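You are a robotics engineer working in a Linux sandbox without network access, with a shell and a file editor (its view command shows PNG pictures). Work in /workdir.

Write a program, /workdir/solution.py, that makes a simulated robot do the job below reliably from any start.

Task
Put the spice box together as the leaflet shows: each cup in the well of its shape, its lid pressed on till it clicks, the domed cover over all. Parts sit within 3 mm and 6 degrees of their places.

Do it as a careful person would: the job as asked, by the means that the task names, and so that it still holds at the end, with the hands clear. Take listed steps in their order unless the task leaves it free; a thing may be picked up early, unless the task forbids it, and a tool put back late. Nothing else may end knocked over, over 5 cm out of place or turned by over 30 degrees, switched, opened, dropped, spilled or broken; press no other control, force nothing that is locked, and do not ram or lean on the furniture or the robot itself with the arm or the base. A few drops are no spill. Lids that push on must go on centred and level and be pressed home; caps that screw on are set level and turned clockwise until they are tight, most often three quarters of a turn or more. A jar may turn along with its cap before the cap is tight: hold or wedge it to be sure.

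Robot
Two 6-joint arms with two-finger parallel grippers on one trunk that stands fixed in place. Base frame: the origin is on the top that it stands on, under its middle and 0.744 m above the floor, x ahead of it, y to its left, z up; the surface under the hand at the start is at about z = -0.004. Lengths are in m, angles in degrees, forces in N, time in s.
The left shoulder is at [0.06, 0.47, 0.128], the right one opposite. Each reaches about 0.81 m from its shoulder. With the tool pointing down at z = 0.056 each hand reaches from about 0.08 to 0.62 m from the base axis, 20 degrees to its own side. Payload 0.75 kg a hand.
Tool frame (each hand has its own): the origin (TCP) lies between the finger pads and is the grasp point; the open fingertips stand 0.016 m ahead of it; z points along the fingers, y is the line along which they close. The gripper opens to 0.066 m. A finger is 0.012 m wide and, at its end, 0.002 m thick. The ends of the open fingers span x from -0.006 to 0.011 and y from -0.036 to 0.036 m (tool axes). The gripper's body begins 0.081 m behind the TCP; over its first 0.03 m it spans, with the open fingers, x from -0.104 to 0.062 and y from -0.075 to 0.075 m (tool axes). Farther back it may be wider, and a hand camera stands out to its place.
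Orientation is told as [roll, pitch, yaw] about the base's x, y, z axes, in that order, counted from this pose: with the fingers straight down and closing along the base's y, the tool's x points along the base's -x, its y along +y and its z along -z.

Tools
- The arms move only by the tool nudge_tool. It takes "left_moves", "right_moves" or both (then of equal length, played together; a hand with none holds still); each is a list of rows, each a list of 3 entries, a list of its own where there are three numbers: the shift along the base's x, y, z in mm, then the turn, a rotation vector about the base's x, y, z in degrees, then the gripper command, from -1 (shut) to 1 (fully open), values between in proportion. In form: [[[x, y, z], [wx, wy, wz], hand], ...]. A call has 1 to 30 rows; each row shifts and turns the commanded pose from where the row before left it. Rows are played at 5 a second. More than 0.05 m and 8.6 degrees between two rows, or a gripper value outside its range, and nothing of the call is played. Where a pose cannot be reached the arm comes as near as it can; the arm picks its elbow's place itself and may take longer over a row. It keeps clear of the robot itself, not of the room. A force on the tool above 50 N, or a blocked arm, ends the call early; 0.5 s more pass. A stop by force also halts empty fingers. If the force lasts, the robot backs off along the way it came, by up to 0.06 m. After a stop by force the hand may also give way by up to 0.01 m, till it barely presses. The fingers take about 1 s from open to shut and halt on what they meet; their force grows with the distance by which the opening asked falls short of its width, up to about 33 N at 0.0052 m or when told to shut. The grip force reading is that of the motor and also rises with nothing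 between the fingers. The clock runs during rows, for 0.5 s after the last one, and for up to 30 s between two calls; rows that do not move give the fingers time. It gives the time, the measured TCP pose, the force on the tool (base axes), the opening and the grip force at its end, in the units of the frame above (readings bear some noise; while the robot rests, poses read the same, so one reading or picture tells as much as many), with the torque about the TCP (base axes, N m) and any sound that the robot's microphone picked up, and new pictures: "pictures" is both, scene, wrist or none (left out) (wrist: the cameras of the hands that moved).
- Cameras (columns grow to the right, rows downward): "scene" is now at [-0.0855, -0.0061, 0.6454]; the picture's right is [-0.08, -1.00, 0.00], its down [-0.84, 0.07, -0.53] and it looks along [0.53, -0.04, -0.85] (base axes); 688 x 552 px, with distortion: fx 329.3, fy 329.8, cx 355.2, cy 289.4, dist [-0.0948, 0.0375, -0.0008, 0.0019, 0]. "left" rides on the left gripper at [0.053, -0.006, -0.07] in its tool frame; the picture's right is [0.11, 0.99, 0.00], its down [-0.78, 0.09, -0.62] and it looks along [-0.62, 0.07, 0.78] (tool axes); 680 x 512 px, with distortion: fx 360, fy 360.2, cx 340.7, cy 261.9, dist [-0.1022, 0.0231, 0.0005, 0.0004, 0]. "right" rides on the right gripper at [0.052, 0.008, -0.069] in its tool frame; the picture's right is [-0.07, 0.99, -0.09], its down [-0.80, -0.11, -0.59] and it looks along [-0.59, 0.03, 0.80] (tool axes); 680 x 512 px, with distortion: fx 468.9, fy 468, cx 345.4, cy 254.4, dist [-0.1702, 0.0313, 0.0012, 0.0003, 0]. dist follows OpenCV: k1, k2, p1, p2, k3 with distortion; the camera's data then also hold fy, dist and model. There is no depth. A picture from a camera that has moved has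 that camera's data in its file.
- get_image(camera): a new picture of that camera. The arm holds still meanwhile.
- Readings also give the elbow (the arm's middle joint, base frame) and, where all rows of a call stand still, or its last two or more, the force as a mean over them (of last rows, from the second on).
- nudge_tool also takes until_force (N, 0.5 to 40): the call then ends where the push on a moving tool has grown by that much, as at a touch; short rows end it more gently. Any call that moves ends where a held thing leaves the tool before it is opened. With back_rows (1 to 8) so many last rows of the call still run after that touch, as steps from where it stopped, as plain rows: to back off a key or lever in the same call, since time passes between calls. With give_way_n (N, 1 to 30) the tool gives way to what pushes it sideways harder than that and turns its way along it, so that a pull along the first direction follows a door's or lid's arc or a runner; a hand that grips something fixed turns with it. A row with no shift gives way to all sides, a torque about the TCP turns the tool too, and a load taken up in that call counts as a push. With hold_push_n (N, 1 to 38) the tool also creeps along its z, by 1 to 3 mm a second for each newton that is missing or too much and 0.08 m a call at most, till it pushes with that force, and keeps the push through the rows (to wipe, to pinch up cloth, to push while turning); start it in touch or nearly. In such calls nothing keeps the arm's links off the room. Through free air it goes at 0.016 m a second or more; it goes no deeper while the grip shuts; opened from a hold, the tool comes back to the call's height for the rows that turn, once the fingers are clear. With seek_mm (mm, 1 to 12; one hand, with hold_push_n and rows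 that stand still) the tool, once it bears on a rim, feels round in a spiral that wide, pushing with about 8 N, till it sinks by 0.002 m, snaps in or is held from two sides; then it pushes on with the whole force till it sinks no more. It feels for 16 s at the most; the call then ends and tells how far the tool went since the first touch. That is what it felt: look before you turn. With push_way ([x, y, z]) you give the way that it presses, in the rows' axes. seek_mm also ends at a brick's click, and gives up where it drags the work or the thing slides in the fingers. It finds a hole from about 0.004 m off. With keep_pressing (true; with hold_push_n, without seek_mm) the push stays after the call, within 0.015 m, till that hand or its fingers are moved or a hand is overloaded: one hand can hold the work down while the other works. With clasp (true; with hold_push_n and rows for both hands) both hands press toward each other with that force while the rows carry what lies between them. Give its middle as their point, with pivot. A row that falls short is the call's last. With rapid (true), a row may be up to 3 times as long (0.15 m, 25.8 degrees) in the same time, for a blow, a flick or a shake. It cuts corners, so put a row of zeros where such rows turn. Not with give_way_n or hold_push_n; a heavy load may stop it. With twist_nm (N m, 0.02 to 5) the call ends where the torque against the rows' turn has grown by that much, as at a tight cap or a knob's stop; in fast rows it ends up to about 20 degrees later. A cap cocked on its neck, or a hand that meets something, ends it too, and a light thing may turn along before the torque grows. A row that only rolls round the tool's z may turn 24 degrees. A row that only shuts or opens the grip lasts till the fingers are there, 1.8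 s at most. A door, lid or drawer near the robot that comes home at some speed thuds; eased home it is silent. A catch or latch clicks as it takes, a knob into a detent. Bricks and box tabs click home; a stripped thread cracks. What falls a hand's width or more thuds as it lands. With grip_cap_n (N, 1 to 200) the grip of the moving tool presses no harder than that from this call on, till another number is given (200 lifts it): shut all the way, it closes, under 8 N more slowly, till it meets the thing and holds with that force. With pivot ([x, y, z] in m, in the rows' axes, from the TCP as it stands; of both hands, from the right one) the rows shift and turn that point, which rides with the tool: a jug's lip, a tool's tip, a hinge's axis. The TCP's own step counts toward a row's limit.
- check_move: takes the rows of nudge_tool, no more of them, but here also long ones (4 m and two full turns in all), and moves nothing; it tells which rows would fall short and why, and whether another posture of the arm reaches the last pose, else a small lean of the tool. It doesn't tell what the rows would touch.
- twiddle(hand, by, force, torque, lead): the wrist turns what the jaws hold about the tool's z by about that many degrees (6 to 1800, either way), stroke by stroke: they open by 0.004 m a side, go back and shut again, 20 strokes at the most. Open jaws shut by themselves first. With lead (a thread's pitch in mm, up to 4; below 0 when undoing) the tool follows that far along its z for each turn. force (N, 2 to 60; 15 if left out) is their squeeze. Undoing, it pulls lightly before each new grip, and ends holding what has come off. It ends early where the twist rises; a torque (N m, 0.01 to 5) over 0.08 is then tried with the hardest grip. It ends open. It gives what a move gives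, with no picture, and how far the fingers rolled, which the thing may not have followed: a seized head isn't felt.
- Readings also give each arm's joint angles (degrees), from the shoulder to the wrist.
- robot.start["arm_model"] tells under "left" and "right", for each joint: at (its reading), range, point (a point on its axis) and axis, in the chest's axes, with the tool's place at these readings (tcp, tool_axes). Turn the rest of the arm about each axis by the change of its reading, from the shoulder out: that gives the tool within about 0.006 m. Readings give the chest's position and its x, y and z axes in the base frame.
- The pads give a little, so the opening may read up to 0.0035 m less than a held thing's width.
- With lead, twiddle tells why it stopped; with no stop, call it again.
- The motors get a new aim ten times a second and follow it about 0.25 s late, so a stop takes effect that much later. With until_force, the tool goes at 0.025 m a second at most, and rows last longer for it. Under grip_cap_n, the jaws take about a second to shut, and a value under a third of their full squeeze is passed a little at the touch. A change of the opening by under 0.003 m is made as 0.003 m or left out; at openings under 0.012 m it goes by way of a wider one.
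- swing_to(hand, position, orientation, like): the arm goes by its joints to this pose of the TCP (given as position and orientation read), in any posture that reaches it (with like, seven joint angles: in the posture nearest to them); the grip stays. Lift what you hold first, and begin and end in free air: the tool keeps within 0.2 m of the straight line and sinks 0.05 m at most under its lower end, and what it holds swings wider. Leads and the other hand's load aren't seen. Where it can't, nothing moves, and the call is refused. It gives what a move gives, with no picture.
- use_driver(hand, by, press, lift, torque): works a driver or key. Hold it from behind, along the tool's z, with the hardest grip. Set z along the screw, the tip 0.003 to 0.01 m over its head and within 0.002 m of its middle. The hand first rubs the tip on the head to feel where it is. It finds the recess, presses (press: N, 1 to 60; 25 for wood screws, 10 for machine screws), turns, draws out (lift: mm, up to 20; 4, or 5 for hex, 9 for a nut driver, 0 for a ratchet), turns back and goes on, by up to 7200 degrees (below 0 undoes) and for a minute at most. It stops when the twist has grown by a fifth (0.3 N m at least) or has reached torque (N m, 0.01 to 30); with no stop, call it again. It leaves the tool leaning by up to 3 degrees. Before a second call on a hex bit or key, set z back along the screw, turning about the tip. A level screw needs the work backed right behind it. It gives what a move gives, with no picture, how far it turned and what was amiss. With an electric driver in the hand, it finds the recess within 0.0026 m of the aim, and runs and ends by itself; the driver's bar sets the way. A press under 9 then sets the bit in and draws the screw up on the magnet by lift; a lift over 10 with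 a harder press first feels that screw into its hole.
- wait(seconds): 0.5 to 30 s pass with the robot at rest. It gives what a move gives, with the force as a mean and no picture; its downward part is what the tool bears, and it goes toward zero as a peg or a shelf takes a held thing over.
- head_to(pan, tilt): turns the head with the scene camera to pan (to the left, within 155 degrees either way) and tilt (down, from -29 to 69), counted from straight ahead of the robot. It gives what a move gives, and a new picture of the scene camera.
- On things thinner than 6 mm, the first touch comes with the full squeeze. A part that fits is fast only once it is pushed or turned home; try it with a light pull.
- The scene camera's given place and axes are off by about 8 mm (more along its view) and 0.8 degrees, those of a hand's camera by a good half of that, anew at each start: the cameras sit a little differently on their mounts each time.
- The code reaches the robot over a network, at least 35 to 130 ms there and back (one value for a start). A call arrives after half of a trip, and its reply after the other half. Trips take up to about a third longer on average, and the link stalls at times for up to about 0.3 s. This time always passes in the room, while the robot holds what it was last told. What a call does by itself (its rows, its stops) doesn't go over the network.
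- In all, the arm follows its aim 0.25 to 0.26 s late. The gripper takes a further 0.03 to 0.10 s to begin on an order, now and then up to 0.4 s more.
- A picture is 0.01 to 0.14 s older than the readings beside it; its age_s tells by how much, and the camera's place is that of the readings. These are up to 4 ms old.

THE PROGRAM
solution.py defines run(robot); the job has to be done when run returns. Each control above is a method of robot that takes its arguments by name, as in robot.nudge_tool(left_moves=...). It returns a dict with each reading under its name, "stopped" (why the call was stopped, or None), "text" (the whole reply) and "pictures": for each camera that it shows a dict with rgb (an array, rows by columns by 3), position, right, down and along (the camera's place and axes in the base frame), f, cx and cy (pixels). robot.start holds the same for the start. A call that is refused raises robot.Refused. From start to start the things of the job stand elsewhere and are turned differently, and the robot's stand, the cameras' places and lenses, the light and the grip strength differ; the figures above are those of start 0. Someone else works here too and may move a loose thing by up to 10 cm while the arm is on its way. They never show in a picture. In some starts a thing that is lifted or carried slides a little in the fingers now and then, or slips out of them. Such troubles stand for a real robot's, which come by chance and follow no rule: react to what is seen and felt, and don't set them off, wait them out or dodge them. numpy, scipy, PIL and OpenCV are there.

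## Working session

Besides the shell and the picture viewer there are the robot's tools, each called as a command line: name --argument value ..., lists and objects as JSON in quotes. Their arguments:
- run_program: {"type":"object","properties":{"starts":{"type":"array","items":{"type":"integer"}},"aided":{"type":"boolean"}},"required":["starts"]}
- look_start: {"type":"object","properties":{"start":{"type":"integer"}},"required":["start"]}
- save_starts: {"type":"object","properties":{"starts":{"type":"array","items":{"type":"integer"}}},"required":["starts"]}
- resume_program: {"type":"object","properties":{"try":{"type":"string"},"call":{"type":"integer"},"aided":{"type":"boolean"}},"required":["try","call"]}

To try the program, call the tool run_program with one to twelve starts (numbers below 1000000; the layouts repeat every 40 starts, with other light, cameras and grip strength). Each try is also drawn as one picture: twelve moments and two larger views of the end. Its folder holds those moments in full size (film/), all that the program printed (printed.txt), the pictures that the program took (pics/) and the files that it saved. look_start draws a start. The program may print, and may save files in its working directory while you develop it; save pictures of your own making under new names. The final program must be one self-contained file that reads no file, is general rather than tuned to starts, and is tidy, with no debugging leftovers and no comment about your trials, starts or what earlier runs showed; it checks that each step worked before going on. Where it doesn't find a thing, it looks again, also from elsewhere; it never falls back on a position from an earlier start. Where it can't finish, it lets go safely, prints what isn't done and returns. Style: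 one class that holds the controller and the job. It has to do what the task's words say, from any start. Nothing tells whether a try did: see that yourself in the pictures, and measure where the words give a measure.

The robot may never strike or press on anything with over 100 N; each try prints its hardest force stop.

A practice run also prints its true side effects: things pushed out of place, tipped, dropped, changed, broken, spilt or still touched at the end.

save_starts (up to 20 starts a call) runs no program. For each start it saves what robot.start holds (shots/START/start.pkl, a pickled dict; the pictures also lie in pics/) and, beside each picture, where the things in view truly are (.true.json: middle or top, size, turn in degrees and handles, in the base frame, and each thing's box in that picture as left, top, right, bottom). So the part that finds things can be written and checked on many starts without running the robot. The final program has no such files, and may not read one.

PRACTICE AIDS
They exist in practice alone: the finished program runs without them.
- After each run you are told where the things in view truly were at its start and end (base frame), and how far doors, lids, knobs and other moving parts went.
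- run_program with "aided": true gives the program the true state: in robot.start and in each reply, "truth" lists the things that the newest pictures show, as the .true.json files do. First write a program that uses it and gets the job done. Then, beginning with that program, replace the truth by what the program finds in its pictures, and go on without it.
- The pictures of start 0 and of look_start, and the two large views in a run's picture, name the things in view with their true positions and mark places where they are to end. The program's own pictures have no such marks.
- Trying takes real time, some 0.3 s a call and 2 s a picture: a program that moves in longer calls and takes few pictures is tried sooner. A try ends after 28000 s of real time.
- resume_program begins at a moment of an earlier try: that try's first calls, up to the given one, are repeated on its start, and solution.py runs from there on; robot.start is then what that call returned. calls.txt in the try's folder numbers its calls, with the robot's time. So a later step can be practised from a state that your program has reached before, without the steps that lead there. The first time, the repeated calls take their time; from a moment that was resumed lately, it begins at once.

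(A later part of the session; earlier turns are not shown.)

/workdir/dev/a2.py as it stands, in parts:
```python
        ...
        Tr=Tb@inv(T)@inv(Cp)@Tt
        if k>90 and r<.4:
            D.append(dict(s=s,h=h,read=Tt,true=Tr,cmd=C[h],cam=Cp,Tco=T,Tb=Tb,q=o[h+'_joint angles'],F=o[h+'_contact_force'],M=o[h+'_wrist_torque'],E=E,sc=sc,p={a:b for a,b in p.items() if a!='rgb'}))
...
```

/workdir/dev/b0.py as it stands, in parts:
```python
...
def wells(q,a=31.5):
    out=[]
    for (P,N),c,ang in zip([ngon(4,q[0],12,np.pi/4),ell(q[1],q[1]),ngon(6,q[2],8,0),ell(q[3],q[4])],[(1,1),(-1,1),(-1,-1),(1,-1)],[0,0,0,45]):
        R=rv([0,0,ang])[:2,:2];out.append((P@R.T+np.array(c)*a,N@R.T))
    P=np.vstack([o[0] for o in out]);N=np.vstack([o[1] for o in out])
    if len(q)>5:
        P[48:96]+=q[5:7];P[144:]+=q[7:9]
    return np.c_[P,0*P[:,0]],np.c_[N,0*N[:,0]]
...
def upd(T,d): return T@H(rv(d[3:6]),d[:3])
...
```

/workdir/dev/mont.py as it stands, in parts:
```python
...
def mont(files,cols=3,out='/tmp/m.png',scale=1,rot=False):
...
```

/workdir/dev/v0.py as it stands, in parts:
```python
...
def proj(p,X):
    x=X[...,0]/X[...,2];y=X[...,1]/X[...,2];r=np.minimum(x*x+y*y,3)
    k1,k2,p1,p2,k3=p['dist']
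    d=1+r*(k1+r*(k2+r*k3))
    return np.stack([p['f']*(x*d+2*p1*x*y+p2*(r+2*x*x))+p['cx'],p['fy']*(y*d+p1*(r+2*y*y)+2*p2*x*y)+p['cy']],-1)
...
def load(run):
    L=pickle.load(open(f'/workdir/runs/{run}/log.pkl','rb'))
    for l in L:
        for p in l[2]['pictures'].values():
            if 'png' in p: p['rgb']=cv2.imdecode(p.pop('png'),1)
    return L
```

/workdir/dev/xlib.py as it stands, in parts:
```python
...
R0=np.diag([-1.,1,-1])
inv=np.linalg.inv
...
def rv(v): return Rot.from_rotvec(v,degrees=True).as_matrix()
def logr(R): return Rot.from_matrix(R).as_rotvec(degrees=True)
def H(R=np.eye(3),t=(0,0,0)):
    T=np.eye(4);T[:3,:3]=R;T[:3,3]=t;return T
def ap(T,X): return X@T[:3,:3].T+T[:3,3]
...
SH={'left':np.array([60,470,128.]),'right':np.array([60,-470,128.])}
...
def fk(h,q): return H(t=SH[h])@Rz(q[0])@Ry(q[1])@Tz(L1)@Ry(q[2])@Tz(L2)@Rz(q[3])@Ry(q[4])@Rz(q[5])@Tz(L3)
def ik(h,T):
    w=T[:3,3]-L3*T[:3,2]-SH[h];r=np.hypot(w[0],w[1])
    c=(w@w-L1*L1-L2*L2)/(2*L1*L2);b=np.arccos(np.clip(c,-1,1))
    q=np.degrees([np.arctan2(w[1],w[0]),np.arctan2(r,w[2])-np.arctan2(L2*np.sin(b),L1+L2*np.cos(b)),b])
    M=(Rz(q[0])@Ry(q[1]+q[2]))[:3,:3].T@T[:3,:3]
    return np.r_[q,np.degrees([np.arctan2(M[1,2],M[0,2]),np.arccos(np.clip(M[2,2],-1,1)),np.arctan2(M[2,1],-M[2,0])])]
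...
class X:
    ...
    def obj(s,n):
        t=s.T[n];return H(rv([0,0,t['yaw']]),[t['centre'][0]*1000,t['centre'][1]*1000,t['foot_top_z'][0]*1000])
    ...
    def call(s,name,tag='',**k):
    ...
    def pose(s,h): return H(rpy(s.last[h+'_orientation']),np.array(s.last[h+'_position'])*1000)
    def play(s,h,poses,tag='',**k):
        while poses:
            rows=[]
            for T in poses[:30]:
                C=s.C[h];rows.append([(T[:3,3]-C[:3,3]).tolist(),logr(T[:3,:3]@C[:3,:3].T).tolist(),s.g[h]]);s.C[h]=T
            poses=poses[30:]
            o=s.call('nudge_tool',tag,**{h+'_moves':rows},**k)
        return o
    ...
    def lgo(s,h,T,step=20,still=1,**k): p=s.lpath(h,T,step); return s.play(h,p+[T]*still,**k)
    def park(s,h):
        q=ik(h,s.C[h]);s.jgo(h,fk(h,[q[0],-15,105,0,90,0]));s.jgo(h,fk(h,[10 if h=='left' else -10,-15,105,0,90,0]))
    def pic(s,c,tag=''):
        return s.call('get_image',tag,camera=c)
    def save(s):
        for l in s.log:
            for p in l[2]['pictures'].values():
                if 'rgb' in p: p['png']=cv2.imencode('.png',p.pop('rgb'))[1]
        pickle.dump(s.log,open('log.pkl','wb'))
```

```bash
cd /workdir/dev; sed -i 's/k>90 and r<.4/k>110 and r<.6/' a2.py; python3 a2.py | tail -1; cat > a3.py <<'E'
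from b0 import *
from xlib import ik,fk
np.set_printoptions(precision=2)
D=pickle.load(open('cal.pkl','rb'))
def grav(q):
    s=lambda a:np.sin(np.radians(a));c=lambda a:np.cos(np.radians(a))
    f=q[1]+q[2]
    zr=s(f)*c(q[4])+c(f)*s(q[4])*c(q[3])
    return np.array([0,s(q[1])*1.0+s(f)*.6+zr*.2,s(f)+zr*.3,-s(f)*s(q[4])*s(q[3]),c(f)*s(q[4])+s(f)*c(q[4])*c(q[3]),0])
for s in (0,1,6,12):
    d=[x for x in D if x['s']==s]
    for sag in (0,1):
      def f(x):
        r=[]
        for v in d:
            y=x[:18] if v['h']=='left' else x[18:36]
            q=ik(v['h'],v['read'])
            C=upd(fk(v['h'],q+y[:6]+sag*y[6:12]*grav(q)),y[12:18])@inv(v['read'])@v['cam']
            T=v['Tco'].copy();T[:3,3]*=1+x[40]/100
            e=inv(upd(v['Tb'],np.r_[x[36:39],0,0,x[39]]))@C@T
            r.append(np.r_[e[:3,3]/.5,logr(e[:3,:3])/.15])
        return np.r_[np.ravel(r),x/np.r_[([2]*12+[4]*3+[.5]*3)*2,.3,.3,.3,.3,.5]]
      r=least_squares(f,np.zeros(41),loss='soft_l1');x=r.x
      print(s,len(d),'sag',sag,'rms',r.fun[:-41].reshape(-1,6).std(0)*[.5,.5,.5,.15,.15,.15],x[36:])
      for y in (x[:18],x[18:36]): print('    ',y[:6],y[6:12],y[12:])
    for h in ('left','right'):
        dd=[v for v in d if v['h']==h]
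        def f(x): return np.r_[np.ravel([(ik(h,H(v['cmd'][:3,:3]@rv(x[3:6]),v['cmd'][:3,3]+x[:3]))-ik(h,v['read'])-x[6:]) for v in dd]),x*np.r_[[.03]*3,[.1]*3,[.5]*6]]
        r=least_squares(f,np.zeros(12));print('   cmd',h,r.x,r.fun[:-12].reshape(-1,6).std(0))
E
python3 a3.py
```

```text
172
0 44 sag 0 rms [0.24 0.48 0.6  0.13 0.18 0.09] [ 0.45 -0.04  0.96  0.91 -0.63]
     [ 1.16 -0.88  0.49 -2.84  0.31 -1.39] [-0.  0. -0.  0. -0. -0.] [ 7.82 -3.45 -9.07 -0.19 -0.17 -0.07]
     [ 0.86 -0.45  0.19 -0.7  -1.75  0.74] [-0.  0.  0.  0.  0. -0.] [-4.76 -3.98 -0.72 -0.1  -0.39  0.04]
0 44 sag 1 rms [0.29 0.37 0.35 0.1  0.15 0.09] [ 0.08 -0.04  1.9   0.92 -0.4 ]
     [ 1.17 -1.31  1.18 -2.95  0.35 -1.37] [ 0.    0.37 -0.69  0.06 -0.23  0.  ] [  8.    -3.61 -10.    -0.22  -0.12  -0.07]
     [ 0.88 -0.78  0.62 -0.65 -1.74  0.75] [ 0.    0.21 -0.39  0.05 -0.06 -0.  ] [-4.52 -4.04 -1.73 -0.1  -0.36  0.04]
   cmd left [-2.1   2.01  4.05  0.6  -0.7  -0.06 -0.07 -1.23  0.05 -0.2  -0.31  0.  ] [0.34 0.51 0.37 0.22 0.26 0.42]
   cmd right [ 0.3  -1.53 11.71 -1.43 -0.86  0.24 -0.15 -1.16 -0.21  0.13 -0.07 -0.01] [0.23 0.63 0.47 0.21 0.18 0.41]
1 43 sag 0 rms [0.34 0.19 0.25 0.21 0.16 0.07] [-3.61 -0.32 -0.17  0.54  0.08]
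     [-1.41  0.34 -0.3   5.07  0.73 -1.72] [-0.  0.  0.  0.  0. -0.] [-4.74  4.18  0.88 -0.57  0.09 -0.08]
     [-0.29  0.01 -0.29  1.69  0.   -5.03] [-0.  0. -0.  0. -0. -0.] [-0.25 -1.81  0.81  0.07 -0.1  -0.12]
1 43 sag 1 rms [0.29 0.19 0.19 0.19 0.14 0.07] [-3.63  0.04 -0.01  0.55 -0.01]
     [-1.38  0.6  -0.36  5.07  0.76 -1.7 ] [-0.   -0.16 -0.03 -0.04  0.09  0.  ] [-4.82  4.2   0.94 -0.58  0.1  -0.08]
     [-0.32  0.25 -0.33  1.7  -0.04 -5.06] [ 0.   -0.08 -0.02 -0.37 -0.14  0.  ] [-0.41 -1.79 -0.01  0.12 -0.1  -0.12]
   cmd left [-0.2   0.17 10.52  1.39 -0.67 -0.13  0.03 -1.21 -0.22 -0.05 -0.35  0.01] [0.33 0.64 0.57 0.3  0.38 0.37]
   cmd right [-0.76 -1.79  6.01 -0.73 -0.93  0.04 -0.07 -1.11 -0.1  -0.02 -0.19 -0.  ] [0.35 0.52 0.4  0.32 0.17 0.45]
6 43 sag 0 rms [0.25 0.32 0.45 0.17 0.18 0.08] [ 1.51  0.73 -0.12  1.1   0.05]
     [ 1.28 -0.22  0.23 -2.59  0.19  0.62] [-0.  0. -0. -0. -0.  0.] [-8.65  1.65  2.76 -0.06  0.4   0.04]
     [ 1.01  0.04  0.29 -1.59 -2.38 -1.81] [-0.  0.  0. -0. -0.  0.] [-9.57  2.72  4.52 -0.26 -0.02 -0.08]
6 43 sag 1 rms [0.28 0.28 0.42 0.16 0.17 0.08] [ 1.14  1.16 -0.04  1.08  0.01]
     [ 1.3  -0.43  0.28 -2.57  0.14  0.68] [-0.    0.13  0.1  -0.08 -0.14  0.  ] [-8.69  1.7   2.52 -0.06  0.38  0.04]
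     [ 1.06  0.17 -0.95 -1.64 -2.33 -1.72] [ 0.   -0.04  1.09 -0.04 -0.09 -0.  ] [-9.57  2.77  4.63 -0.29 -0.02 -0.08]
   cmd left [-3.33  1.81 12.47  1.38 -0.86  0.29 -0.22 -1.48  0.08 -0.15 -0.16 -0.01] [0.28 0.49 0.41 0.34 0.19 0.44]
   cmd right [ 1.59 -1.23  6.89 -0.54 -1.15  0.01  0.02 -1.15 -0.1  -0.01 -0.25 -0.  ] [0.28 0.57 0.55 0.27 0.22 0.34]
12 42 sag 0 rms [0.29 0.17 0.35 0.2  0.11 0.06] [-2.16 -1.57 -0.04  0.49 -0.07]
     [ 0.97  0.03  0.28 -0.57  2.04 -0.65] [ 0.  0. -0. -0. -0.  0.] [ 1.41 -1.1  -0.17  0.12  0.48 -0.04]
     [ 0.73  0.03 -0.38 -0.68 -0.28  1.74] [ 0.  0. -0. -0.  0.  0.] [-0.33 -2.22 -3.74  0.09 -0.18  0.08]
12 42 sag 1 rms [0.29 0.15 0.36 0.19 0.11 0.06] [-1.79 -1.63  0.03  0.48 -0.04]
     [ 0.93  0.14  0.35 -0.55  2.03 -0.67] [-0.   -0.03 -0.13 -0.17 -0.04 -0.  ] [ 1.43 -1.11 -0.57  0.13  0.47 -0.04]
     [ 0.72 -0.21  0.03 -0.68 -0.3   1.73] [-0.    0.09 -0.29  0.14  0.17 -0.  ] [-0.35 -2.23 -3.38  0.08 -0.17  0.08]
   cmd left [-1.97  1.09  4.46  0.92 -0.66  0.   -0.15 -0.89 -0.26 -0.14 -0.19 -0.  ] [0.29 0.43 0.35 0.31 0.22 0.43]
   cmd right [-1.94 -3.72 11.71 -1.38 -0.76  0.01 -0.03 -1.58  0.31 -0.   -0.43 -0.  ] [0.28 0.62 0.48 0.33 0.28 0.38]
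```

```bash
cd /workdir/dev; cat > a4.py <<'E'
from b0 import *
from xlib import ik,fk
from scipy.sparse import lil_matrix
np.set_printoptions(precision=2)
D=pickle.load(open('cal.pkl','rb'))
CEN=np.array([(1,1),(-1,1),(-1,-1),(1,-1)])*31.5
def model(x):
    P,N=wells(x[:5])
    for k in range(4):
        s=slice(48*k,48*k+48);R=rv([0,0,x[5+k]])[:2,:2]
        P[s,:2]=(P[s,:2]-CEN[k])@R.T+CEN[k]
    P[48:96,:2]+=x[9:11];P[144:,:2]+=x[11:13]
    return P
ims=[]
for s in (0,1,6,12):
    d=[x for x in D if x['s']==s]
    def f(x):
        r=[];P=model(x[41:54])
        for v in d:
            k=v['h']=='right'
            y=x[18*k:18*k+18]
            q=v.setdefault('qq',ik(v['h'],v['read']))
            C=upd(fk(v['h'],q+y[:6]),y[12:18])@inv(v['read'])@v['cam']
            T=inv(C)@upd(v['Tb'],np.r_[x[36:39],0,0,x[39]])
            e,n,ok=v['E'];p=dict(v['p']);p['f']=p['f']*(1+y[7]/100);p['fy']=p['fy']*(1+y[7]/100);p['cx']+=y[8];p['cy']+=y[9]
            res=((proj(p,ap(T,P*v['sc']*(1+x[40]/100)))-e)*n).sum(1)[ok]+y[6]
            A=n[ok];res=res-0.9*A@np.linalg.lstsq(A,res,rcond=None)[0]
            r.append(res/.3)
        return np.r_[np.concatenate(r),(x-x0)/np.r_[([2]*6+[1,2,4,4,1,1]+[5]*3+[.5]*3)*2,.3,.3,.3,.3,.5,[1]*13]]
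    x0=np.r_[np.zeros(41),17.57,20.36,18.92,22.6,16.1,np.zeros(8)]
    r=least_squares(f,x0,loss='soft_l1',max_nfev=25);x=r.x
    print(s,np.median(abs(r.fun))*.3,x[36:41],x[41:])
    for y in (x[:18],x[18:36]): print('    ',y[:6],y[6:10],y[12:])
    L=load(f'003_start{s}')
    for k,h in enumerate(('left','right')):
        v=[v for v in d if v['h']==h][0];M=upd(np.eye(4),x[18*k+12:18*k+18])@inv(v['read'])@v['cam']
        p=[l[2]['pictures'][h] for l in L if h in l[2]['pictures']][3];im=p['rgb'].copy()
        for X in [[a,b,c] for a in(-6,0,6) for b in(-33,33) for c in (16,0)]:
            u=proj(p,ap(inv(M),np.array(X,float)));cv2.circle(im,tuple(np.round(u).astype(int)),2,(255,0,0) if X[2] else (0,255,0),-1)
        ims.append(im[60:360])
mont(ims,2,scale=1.4)
E
time python3 a4.py
```

```text
0 0.12801762491426366 [ 2.6  -0.18  0.6   0.93  0.63] [17.66 20.36 19.01 22.66 16.25 -0.04 -0.17 -0.06 -0.25  0.06  0.04 -0.04 -0.04]
     [ 1.39 -0.69  0.32 -2.74  0.4  -1.12] [-0.65 -0.09 -1.33 -1.84] [  8.83  -3.8  -10.17  -0.05   0.12  -0.06]
     [ 0.68 -0.21 -0.05 -0.8  -1.7   0.72] [-0.51 -0.16 -2.02 -3.01] [-3.46 -4.47 -2.35  0.08 -0.03  0.04]
1 0.13231288880612843 [-4.17 -1.73 -0.23  0.64  0.96] [17.72 20.45 19.09 22.75 16.3   0.03 -0.03  0.01  0.08 -0.04  0.    0.02 -0.  ]
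     [-1.54  0.2  -0.09  5.1   0.73 -1.9 ] [-0.69 -0.23 -0.94 -1.48] [-4.25  3.89  0.48 -0.4   0.32 -0.09]
     [-0.11  0.   -0.23  1.7   0.02 -4.87] [-0.57 -0.29 -1.47 -1.99] [ 0.38 -2.    0.2   0.22  0.22 -0.12]
6 0.15043309265673474 [ 1.94  1.19 -0.69  0.92  0.95] [17.65 20.4  19.05 22.71 16.23 -0.    0.21  0.05 -0.09 -0.04  0.05  0.06  0.01]
     [ 1.37 -0.18  0.21 -2.56  0.2   0.89] [-0.4  -0.53 -0.5  -1.06] [-8.61  1.74  2.87 -0.04  0.58  0.05]
     [ 0.93  0.28  0.09 -1.54 -2.29 -1.73] [-0.42 -0.45 -0.05 -0.79] [-9.45  3.04  3.7  -0.21  0.09 -0.08]
12 0.1265596309819526 [-1.83 -2.66 -0.42  0.53  0.69] [17.75 20.47 19.12 22.79 16.33 -0.06 -0.13 -0.01 -0.02  0.   -0.   -0.   -0.03]
     [ 0.86 -0.04  0.46 -0.64  1.92 -0.77] [-0.54  0.12  0.42  0.41] [ 1.84 -1.04 -1.37  0.12  0.5  -0.04]
     [ 0.82  0.2  -0.43 -0.71 -0.17  1.79] [-0.59 -0.15  0.36 -1.26] [ 0.41 -1.97 -5.46  0.08 -0.05  0.08]
real	0m37.454s
user	0m44.644s
sys	0m0.192s
```

View /tmp/m.png

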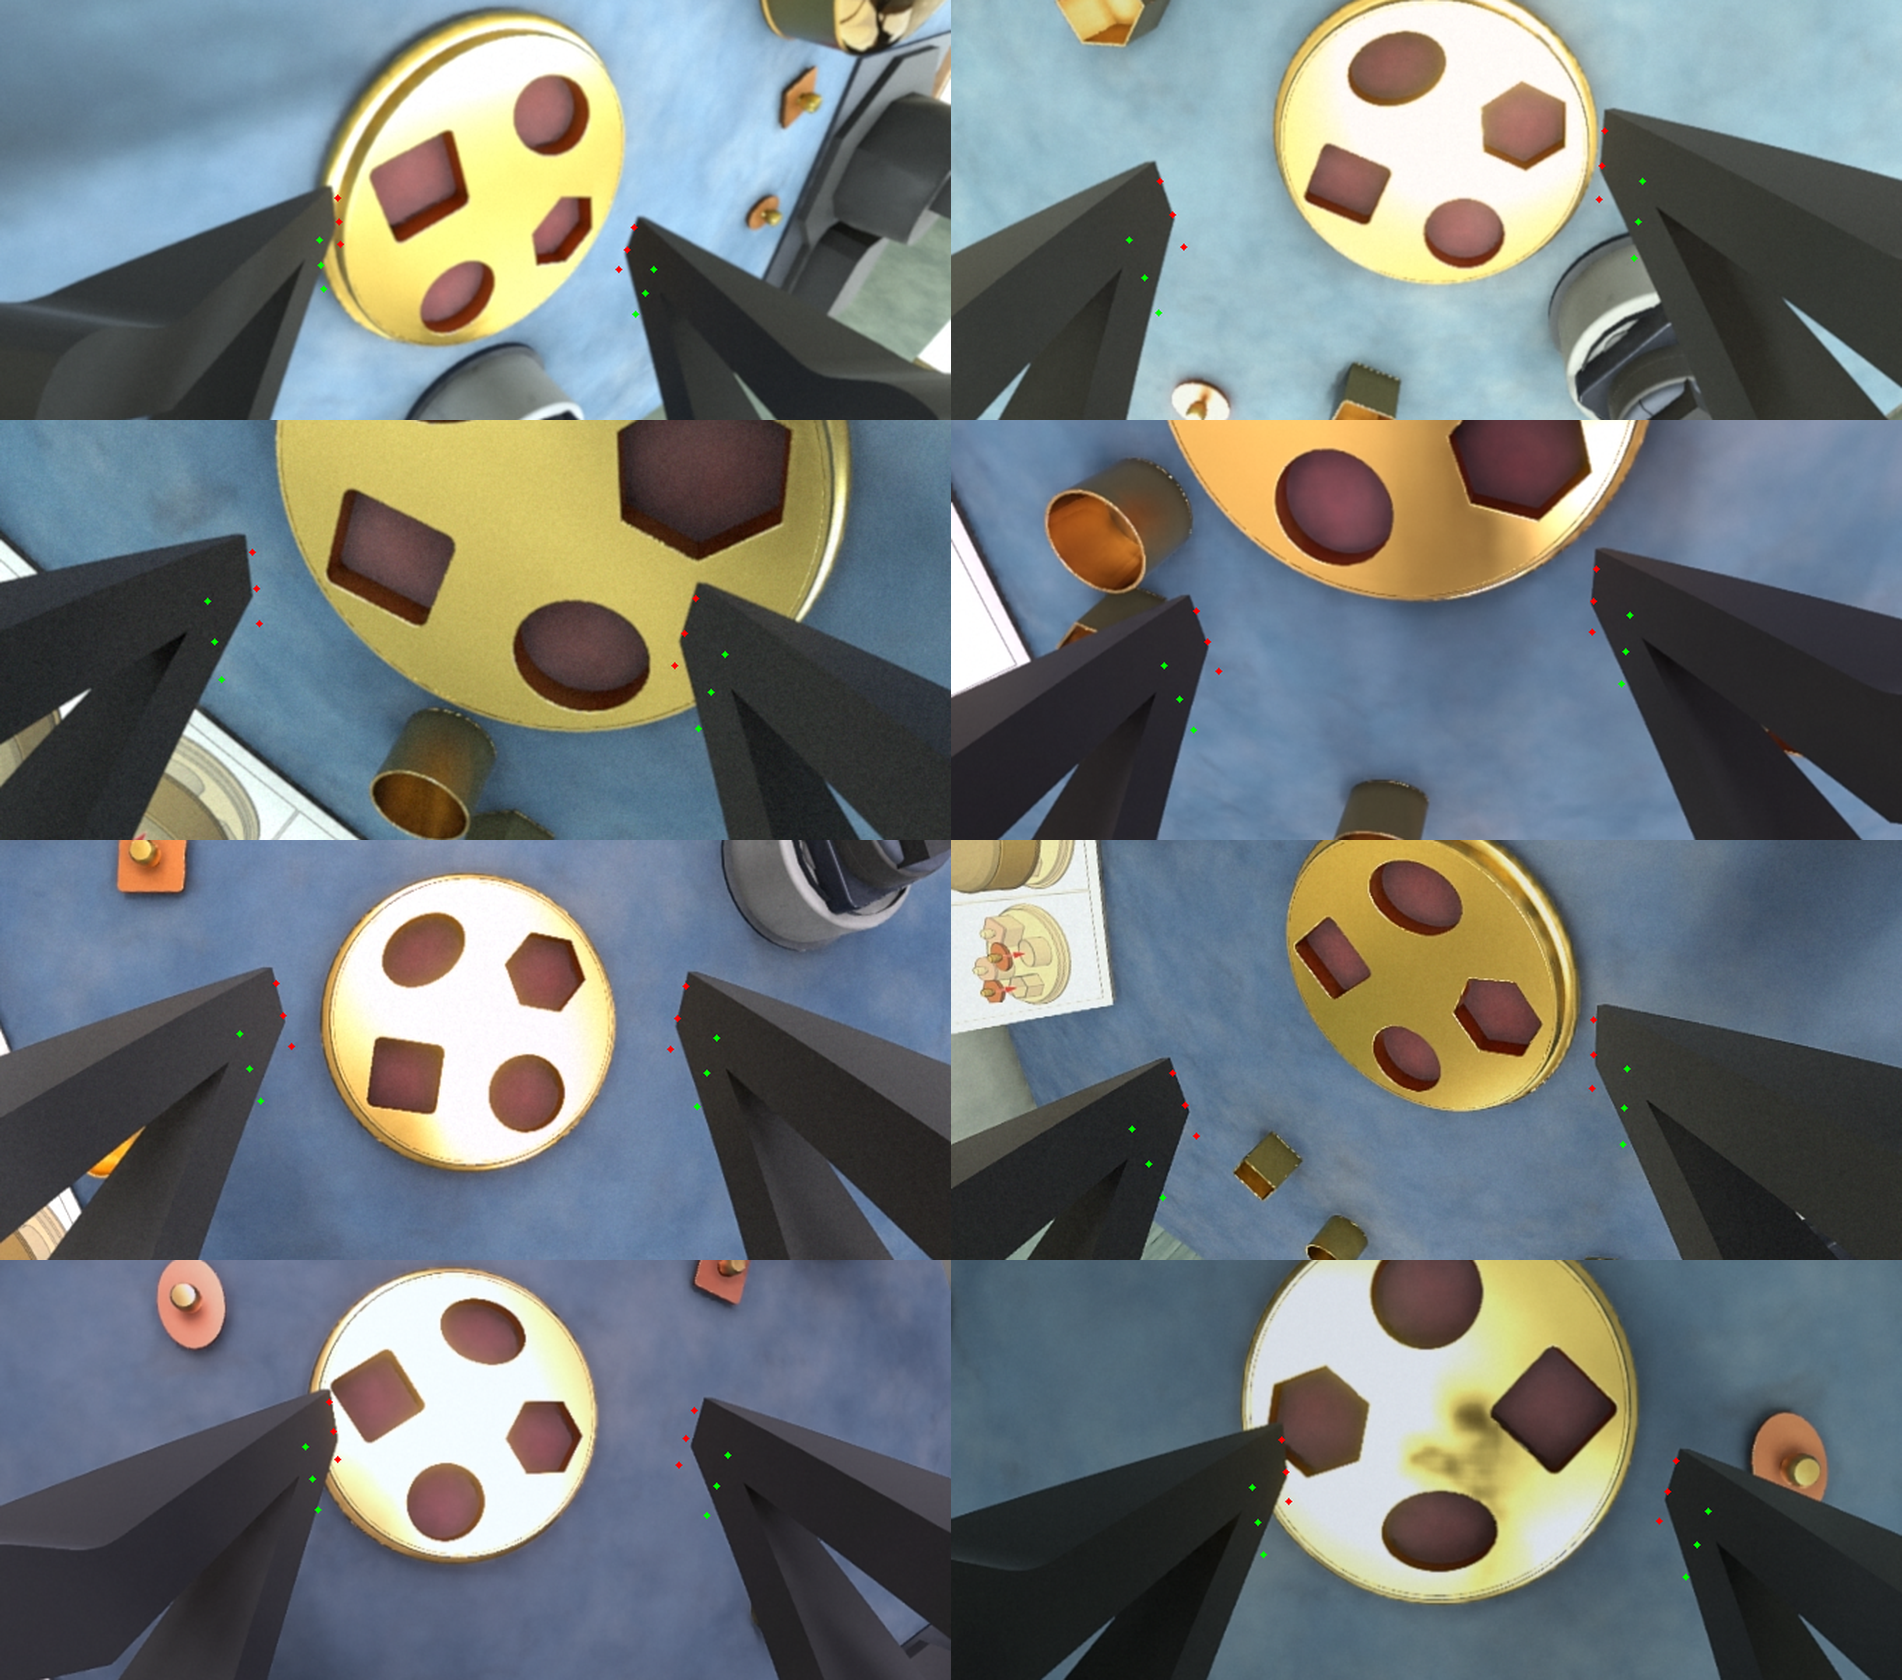

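```bash
cd /workdir/dev; cat >> xlib.py <<'E'
def jac(h,q):
    T=fk(h,q);J=np.zeros((6,6))
    for j in range(6):
        d=np.zeros(6);d[j]=.01;U=fk(h,q+d)
        J[:3,j]=(U[:3,3]-T[:3,3])/.01;J[3:,j]=logr(U[:3,:3]@T[:3,:3].T)/.01
    return J
def torques(h,q,F,M):
    J=jac(h,q);return J[:3].T@np.array(F)*57.2958/1000+J[3:].T@np.array(M)
E
cat > a5.py <<'E'
from b0 import *
from xlib import ik,fk,jac,torques
np.set_printoptions(precision=2)
D=pickle.load(open('cal.pkl','rb'))
def grav(q):
    s=lambda a:np.sin(np.radians(a));c=lambda a:np.cos(np.radians(a))
    f=q[1]+q[2]
    zr=s(f)*c(q[4])+c(f)*s(q[4])*c(q[3])
    return np.array([0,s(q[1])*1.0+s(f)*.6+zr*.2,s(f)+zr*.3,-s(f)*s(q[4])*s(q[3]),c(f)*s(q[4])+s(f)*c(q[4])*c(q[3]),0])
for s in (0,1,6,12):
    for h in ('left','right'):
        dd=[v for v in D if v['h']==h and v['s']==s]
        q=np.array([ik(h,v['read']) for v in dd]);tau=np.array([torques(h,a,v['F'],v['M']) for a,v in zip(q,dd)]);G=np.array([grav(a) for a in q])
        E=lambda x:np.array([ik(h,H(v['cmd'][:3,:3]@rv(x[3:6]),v['cmd'][:3,3]+x[:3])) for v in dd])-q-x[6:12]*G
        def f(x): return np.r_[np.ravel(E(x)-x[12:]*tau),x*.003]
        r=least_squares(f,np.zeros(18));x=r.x;print(s,h,x[:6],'sag',x[6:12],'deg/Nm',x[12:],'res',r.fun[:-18].reshape(-1,6).std(0),'\n       band',np.percentile(abs(E(x)),70,axis=0),np.percentile(abs(tau),70,axis=0))
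E
python3 a5.py
```

```text
0 left [ 0.18 -2.05  3.13  0.59 -0.65 -0.08] sag [-0.   -0.21 -1.13 -0.66 -1.49 -0.  ] deg/Nm [-0.17 -0.13 -0.17 -0.13  0.02 -2.55] res [0.23 0.53 0.25 0.14 0.18 0.23] 
       band [0.35 0.61 0.63 0.15 0.19 0.47] [0.85 1.06 3.5  0.29 2.2  0.15]
0 right [-0.03 -0.12 11.78 -1.37 -0.83  0.09] sag [ 0.   -0.93 -0.65 -0.56 -0.46 -0.  ] deg/Nm [-0.04  0.37 -0.15  0.12  0.02 -2.66] res [0.22 0.61 0.25 0.18 0.16 0.19] 
       band [0.27 0.74 0.54 0.19 0.17 0.47] [0.95 1.02 3.61 0.24 2.72 0.16]
1 left [ 0.74 -2.2   9.19  1.4  -0.68 -0.05] sag [ 0.   -0.6  -0.93 -0.96 -1.27 -0.  ] deg/Nm [-0.1   0.19 -0.15 -0.1   0.02 -2.88] res [0.28 0.7  0.41 0.16 0.3  0.23] 
       band [0.33 0.84 0.85 0.15 0.35 0.42] [0.83 1.92 4.   0.35 3.1  0.11]
1 right [-0.36 -0.67  5.64 -0.74 -0.94 -0.03] sag [-0.   -0.76 -0.38 -1.14 -0.85  0.  ] deg/Nm [-0.17  0.08 -0.11  0.13 -0.03 -2.43] res [0.27 0.63 0.23 0.14 0.15 0.26] 
       band [0.39 0.78 0.54 0.17 0.17 0.46] [0.86 1.49 3.93 0.31 2.47 0.16]
6 left [-1.3   0.45 11.55  1.37 -0.79  0.02] sag [ 0.   -1.09 -0.45 -0.87 -0.98  0.  ] deg/Nm [-0.04  0.34 -0.13  0.02 -0.01 -3.32] res [0.25 0.54 0.3  0.19 0.19 0.25] 
       band [0.33 0.76 0.7  0.18 0.2  0.5 ] [1.23 1.36 4.07 0.43 3.05 0.11]
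6 right [ 2.39  0.51  6.62 -0.52 -1.14  0.01] sag [ 0.   -0.79 -0.58 -0.84 -0.81 -0.  ] deg/Nm [-0.21  0.35 -0.17  0.18  0.04 -2.82] res [0.17 0.57 0.28 0.14 0.17 0.14] 
       band [0.27 0.79 0.7  0.16 0.23 0.37] [0.79 1.17 4.14 0.28 2.72 0.11]
12 left [-0.22  0.3   4.37  0.87 -0.51 -0.09] sag [-0.   -0.55 -0.79 -0.66 -0.73 -0.  ] deg/Nm [ 0.02  0.24 -0.15 -0.36 -0.03 -2.64] res [0.25 0.48 0.2  0.16 0.17 0.28] 
       band [0.28 0.52 0.51 0.22 0.19 0.45] [0.78 1.22 3.58 0.36 2.46 0.16]
12 right [-1.12 -1.5  10.99 -1.36 -0.7  -0.01] sag [-0.   -0.92 -0.34 -0.92 -1.15 -0.  ] deg/Nm [-0.13  0.12 -0.14 -0.    0.01 -2.71] res [0.24 0.69 0.36 0.22 0.27 0.24] 
       band [0.28 0.71 0.61 0.2  0.33 0.41] [0.69 1.21 3.61 0.33 2.62 0.12]
```

```bash
cd /workdir; cat >> dev/xlib.py <<'E'
BAND=np.array([.3,.75,.6,.17,.2,.45])
def sag(q):
    s=lambda a:np.sin(np.radians(a));c=lambda a:np.cos(np.radians(a))
    f=q[1]+q[2];zr=s(f)*c(q[4])+c(f)*s(q[4])*c(q[3])
    return np.array([0,-.75*(s(q[1])+s(f)*.6+zr*.2),-.55*(s(f)+zr*.3),.8*s(f)*s(q[4])*s(q[3]),-.9*(c(f)*s(q[4])+s(f)*c(q[4])*c(q[3])),0])
class Y(X):
    def setup(s,dq):
        s.dq=dq; s.e={h:np.zeros(6) for h in SH}
        for h in SH:
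            q=ik(h,s.pose(h));s.C[h]=H(R0,fk(h,q+sag(q)*.6)[:3,3])
    def true(s,h): return fk(h,ik(h,s.pose(h))+s.dq[h])
    def q(s,h): return ik(h,s.pose(h))
    def move(s,h,T,step=20,joint=False,still=1,band=1.,quiet=False,**k):
        A=s.true(h);d=T[:3,3]-A[:3,3];w=logr(T[:3,:3]@A[:3,:3].T);q0=s.q(h)
        n=int(max(1,np.ceil(max(np.linalg.norm(d)/step,np.linalg.norm(w)/5))))
        if joint:
            b=ik(h,T)-s.dq[h];n=max(n,int(np.linalg.norm(b-q0)/4.5));qs=[q0+(b-q0)*i/n for i in range(1,n+1)]
        else: qs=[ik(h,H(rv(w*i/n)@A[:3,:3],A[:3,3]+d*i/n))-s.dq[h] for i in range(1,n+1)]
        off=ik(h,s.C[h])-q0-sag(q0)-s.e[h]
        e=s.e[h].copy();P=[];prev=q0.copy()
        for q in qs:
            mv=abs(q-prev)>.03;e=np.where(mv,np.sign(q-prev)*BAND*band,e);prev=np.where(mv,q,prev)
            P.append(fk(h,q+sag(q)+e+off))
        o=s.play(h,P+P[-1:]*still,**k)
        err=s.q(h)-qs[-1]
        s.e[h]=np.clip(e-err,-BAND,BAND)
        s.e[h]=np.where((s.q(h)-q0)*np.sign(e)>.1,np.sign(e)*BAND,s.e[h])
        if not quiet: print(h[0],k.get('tag',''),'dq',(qs[-1]-q0).round(1),'err',err,'off',off,'xyz',s.true(h)[:3,3]-T[:3,3],o[h+'_contact_force'],o[h+'_grip_width'],[l for l in o['text'].split('\n') if 'sound' in l or 'heard' in l or 'click' in l])
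        return o
    def grip(s,h,w,**k):
        s.g[h]=float(np.clip((w-33)/34,-1,1)) if w>0 else -1.
        o=s.play(h,[s.C[h]]*2,**k);print('grip',w,o[h+'_grip_width'],o[h+'_grasp_force'],o['t']);return o
E
cat > dev/x3.py <<'E'
def run(robot):
    x=Y(robot)
    x.setup({'left':np.array([1.16,-0.88,0.49,-2.84,0.31,-1.39]),'right':np.array([0.86,-0.45,0.19,-0.7,-1.75,0.74])})
    def tool(p,yaw,tilt=0,tip=(4,0,16)):
        R=rv([0,0,yaw])@rv([0,-tilt,0])@R0;return H(R,np.array(p,float)-R@np.array(tip,float))
    try:
        for h in SH: x.park(h)
        both=lambda t:(x.pic('left',t),x.pic('right',t))
        x.move('left',tool([275,90,150],-72,40),joint=True)
        x.move('left',tool([275,90,45],-72,40))
        h='right'
        Ld=x.obj('hexagonal copper lid')[:3,3]
        x.move(h,tool(Ld+[0,0,150],87),joint=True)
        x.move(h,tool(Ld+[0,0,45],87));both('hover');x.call('wait',seconds=2);both('hover')
        Ld=x.obj('hexagonal copper lid')[:3,3];print(Ld)
        for z in (25,25,25,9,9): x.move(h,tool(Ld+[0,0,z],87),step=6)
        both('atlid');x.grip(h,0);both('gripped')
        x.move(h,tool(Ld+[0,0,60],87),step=10);both('lifted')
        x.move(h,tool([300,20,75],87));both('show')
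        x.move(h,tool([300,20,75],87,35));both('show')
        x.move(h,tool([300,20,75],87,0))
        Cp=x.obj('hexagonal spice cup')[:3,3];print(Cp)
        for z in (60,60,60,52,52): x.move(h,tool(Cp+[0,0,z],60),step=6)
        both('above')
        for z in (46,44,42,41,40,39,38): x.move(h,tool(Cp+[0,0,z],60),step=3,tag='down%d'%z);both('down')
        for i in range(14):
            o=x.lgo(h,H(t=[0,0,-2])@x.C[h],still=3,tag='press');print(i,x.true(h)[:3,3],o['right_mean force'],o['right_wrist_torque'],[l for l in o['text'].split('\n') if not l.startswith(('left_','right','chest','head'))])
            if i%3==2: both('press')
            if o['right_mean force'][2]>36: break
        x.e[h]*=0
        x.lgo(h,H(t=[0,0,2*i])@x.C[h]);x.grip(h,25);both('released')
        x.move(h,tool(Cp+[0,0,80],60),step=6);x.grip(h,66);both('after')
        Cv=x.obj('domed cover')[:3,3]
        x.move(h,tool(Cp+[0,0,140],60))
        x.move('left',tool([275,-20,70],-88,40))
        x.move(h,tool(Cv+[0,0,130],60));both('cover');x.call('wait',seconds=2);both('cover');Cv=x.obj('domed cover')[:3,3]
        for z in (105,105,74,74): x.move(h,tool(Cv+[0,0,z],60),step=6)
        both('atcover');x.grip(h,0);both('gripped')
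        x.move(h,tool(Cv+[0,0,150],60),step=10);both('lifted')
        x.move(h,tool(Cv+[0,0,150],90,30),step=10);both('tilted');x.pic('scene')
        x.move(h,tool(Cv+[0,0,150],60),step=10);both('lifted')
        x.move(h,tool(Cv+[0,0,74],60),step=6);x.grip(h,66)
        x.move(h,tool(Cv+[0,0,150],60),step=10)
        x.move('left',tool([275,170,150],-90,50))
        for yaw in (0,90,180):
            x.move(h,tool([275,-130,120],yaw));x.pic('left','gripper')
    finally:
        x.save()
E
cat dev/xlib.py dev/x3.py > solution.py
```

```text
(no output)
```

run_program --starts '[0]' --aided true

```text
start 0: the program ran to its end; ended at 143 s after 128 calls; force stops 2, the hardest at 50 N; side effects: none; picture: runs/004_start0/film.png
truly, at the start (base frame, m): spice box base middle [0.155, -0.007, 0.003], turned 12.0 degrees; round spice cup middle [0.219, 0.346, 0.012], turned -72.0 degrees; square spice cup middle [0.09, 0.151, 0.012], turned 101.0 degrees; hexagonal spice cup middle [0.314, 0.013, 0.012], turned 30.0 degrees; oval spice cup middle [0.294, 0.22, 0.012], turned -147.0 degrees; domed cover middle [0.272, -0.248, 0.043], turned -70.0 degrees; round copper lid middle [0.17, 0.233, 0.005], turned 120.0 degrees; square copper lid middle [0.152, -0.274, 0.005], turned 27.0 degrees; hexagonal copper lid middle [0.305, -0.045, 0.005], turned 57.0 degrees; oval copper lid middle [0.051, -0.289, 0.005], turned 82.0 degrees; leaflet middle [0.508, 0.073, 0.126], turned -91.0 degrees
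truly, at the end (base frame, m): spice box base middle [0.155, -0.007, 0.003], turned 12.0 degrees; round spice cup middle [0.219, 0.346, 0.012], turned -72.0 degrees; square spice cup middle [0.09, 0.151, 0.012], turned 101.0 degrees; hexagonal spice cup middle [0.316, 0.015, 0.012], turned 36.0 degrees; oval spice cup middle [0.294, 0.22, 0.012], turned -147.0 degrees; domed cover middle [0.263, -0.277, 0.043], turned -73.0 degrees; round copper lid middle [0.17, 0.233, 0.005], turned 120.0 degrees; square copper lid middle [0.152, -0.274, 0.005], turned 27.0 degrees; hexagonal copper lid middle [0.314, 0.013, 0.037], turned 43.0 degrees; oval copper lid middle [0.051, -0.289, 0.005], turned 82.0 degrees; leaflet middle [0.508, 0.073, 0.126], turned -91.0 degrees
58] [4.4, 9.8, 22.0] 0.0655 []
r  dq [ 1.8 -2.5 -4.4  3.8 10.9 -1. ] err [-0.7   0.46  3.39 -1.84  0.35 -1.5 ] off [ 14.63 -14.86   9.2    3.39 -10.34   5.69] xyz [ -8.96 -20.8  -17.7 ] [0.3, -0.2, -4.9] 0.0655 []
r  dq [ 0.7 -0.5 -3.4  1.8 -0.4  1.5] err [-0.45 -0.99 -0.33  1.99  2.16 -1.16] off [ 15.34 -15.34   5.78   5.25 -10.76   7.19] xyz [-6.97 -0.57  6.56] [0.5, -1.2, -5.6] 0.0655 []
r  dq [ 0.4  3.8  4.  -2.  -8.6  1.2] err [ 0.42  1.71 -1.06 -0.18 -0.02  0.97] off [ 15.79 -14.36   6.11   3.23 -12.93   8.35] xyz [ 2.74  4.68 -3.69] [1.6, 0.4, 3.4] 0.0655 []
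r  dq [-0.4 -1.7  1.1  0.2  0.  -1. ] err [-0.57 -0.75  0.34  0.09 -0.53 -0.77] off [ 15.37 -16.05   7.16   3.41 -12.92   7.38] xyz [ 1.94 -1.65  2.1 ] [5.5, 5.9, -0.5] 0.0655 []
grip 0 0.0215 32.7 111.7
r  dq [  0.5  -4.6 -10.4  -0.1  15.9   0.6] err [-0.22 -2.01  2.4   0.38 -0.16 -0.47] off [ 15.87 -15.07   6.69   3.35 -12.58   7.95] xyz [-8.96 -7.98 -2.52] [0.8, 0.7, -7.5] 0.0215 []
r  dq [-20.4  -8.4  12.   30.8 -12.5 -62.2] err [  7.61  -1.76  -0.55 -15.98  -6.63  16.39] off [ 16.09 -13.09   4.29   2.96 -12.42   8.42] xyz [14.04 -7.67 -2.36] [-0.4, 1.5, 2.5] 0.0215 []
r  dq [ 13.   12.2 -13.8 -15.2  19.2  46.3] err [ -3.18   3.48  -0.69   8.48   7.25 -13.24] off [  8.47 -11.32   4.87  19.12  -5.62  -7.98] xyz [-23.37  -1.66  -8.92] [-4.9, -5.4, -4.3] 0.0215 []
r  dq [  3.2   2.1  10.6  -8.5 -22.8  13.2] err [-3.23  1.82 -3.24  6.11  2.06 -2.11] off [ 11.65 -14.79   5.53  10.53 -13.03   5.27] xyz [7.25 9.94 6.61] [-0.6, 0.1, 8.0] 0.0215 []
grip 66 0.0651 0.1 125.1
r  dq [ 3.2 -7.4 -6.7 -6.1 13.4  2.2] err [-1.6  -3.09  3.62  1.88 -2.41 -1.79] off [ 14.85 -16.59   8.77   4.39 -15.21   7.42] xyz [-6.81 -8.09 -3.46] [0.3, -0.4, -4.9] 0.0651 []
l  dq [ 18.7 -28.1  20.7 -16.6  24.   35.2] err [ 6.72  1.91 -4.88  1.01  8.21  1.52] off [-7.43  4.64 -8.49  2.18  4.75  0.84] xyz [25.18 15.46 17.94] [7.9, -5.2, 0.3] 0.0659 []
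r  dq [ 15.9  26.9 -26.6  -1.9   1.6  76.1] err [ -6.34  -7.82   8.58  24.79  -1.59 -16.69] off [ 16.47 -13.55   5.17   2.49 -12.77   9.22] xyz [-47.02  -1.23  26.1 ] [-5.1, -7.6, -3.1] 0.0651 []
r  dq [  7.1   8.   -8.9 -24.8   1.7 -72.5] err [ 14.62   0.16  -3.55 -24.65   1.15  27.6 ] off [ 22.82  -5.83  -3.4  -22.61 -11.19  25.91] xyz [-11.7   34.17  34.47] [4.0, 10.4, 0.8] 0.0651 []
r  dq [ -14.4   -1.2    4.9   24.7   -1.5 -117.4] err [  4.55 -12.4   21.99 -21.86 -37.39  18.29] off [  8.2   -5.97   0.16   2.36 -12.33  -1.69] xyz [20.01  9.04  0.89] [3.4, 9.2, 0.0] 0.0651 []
```

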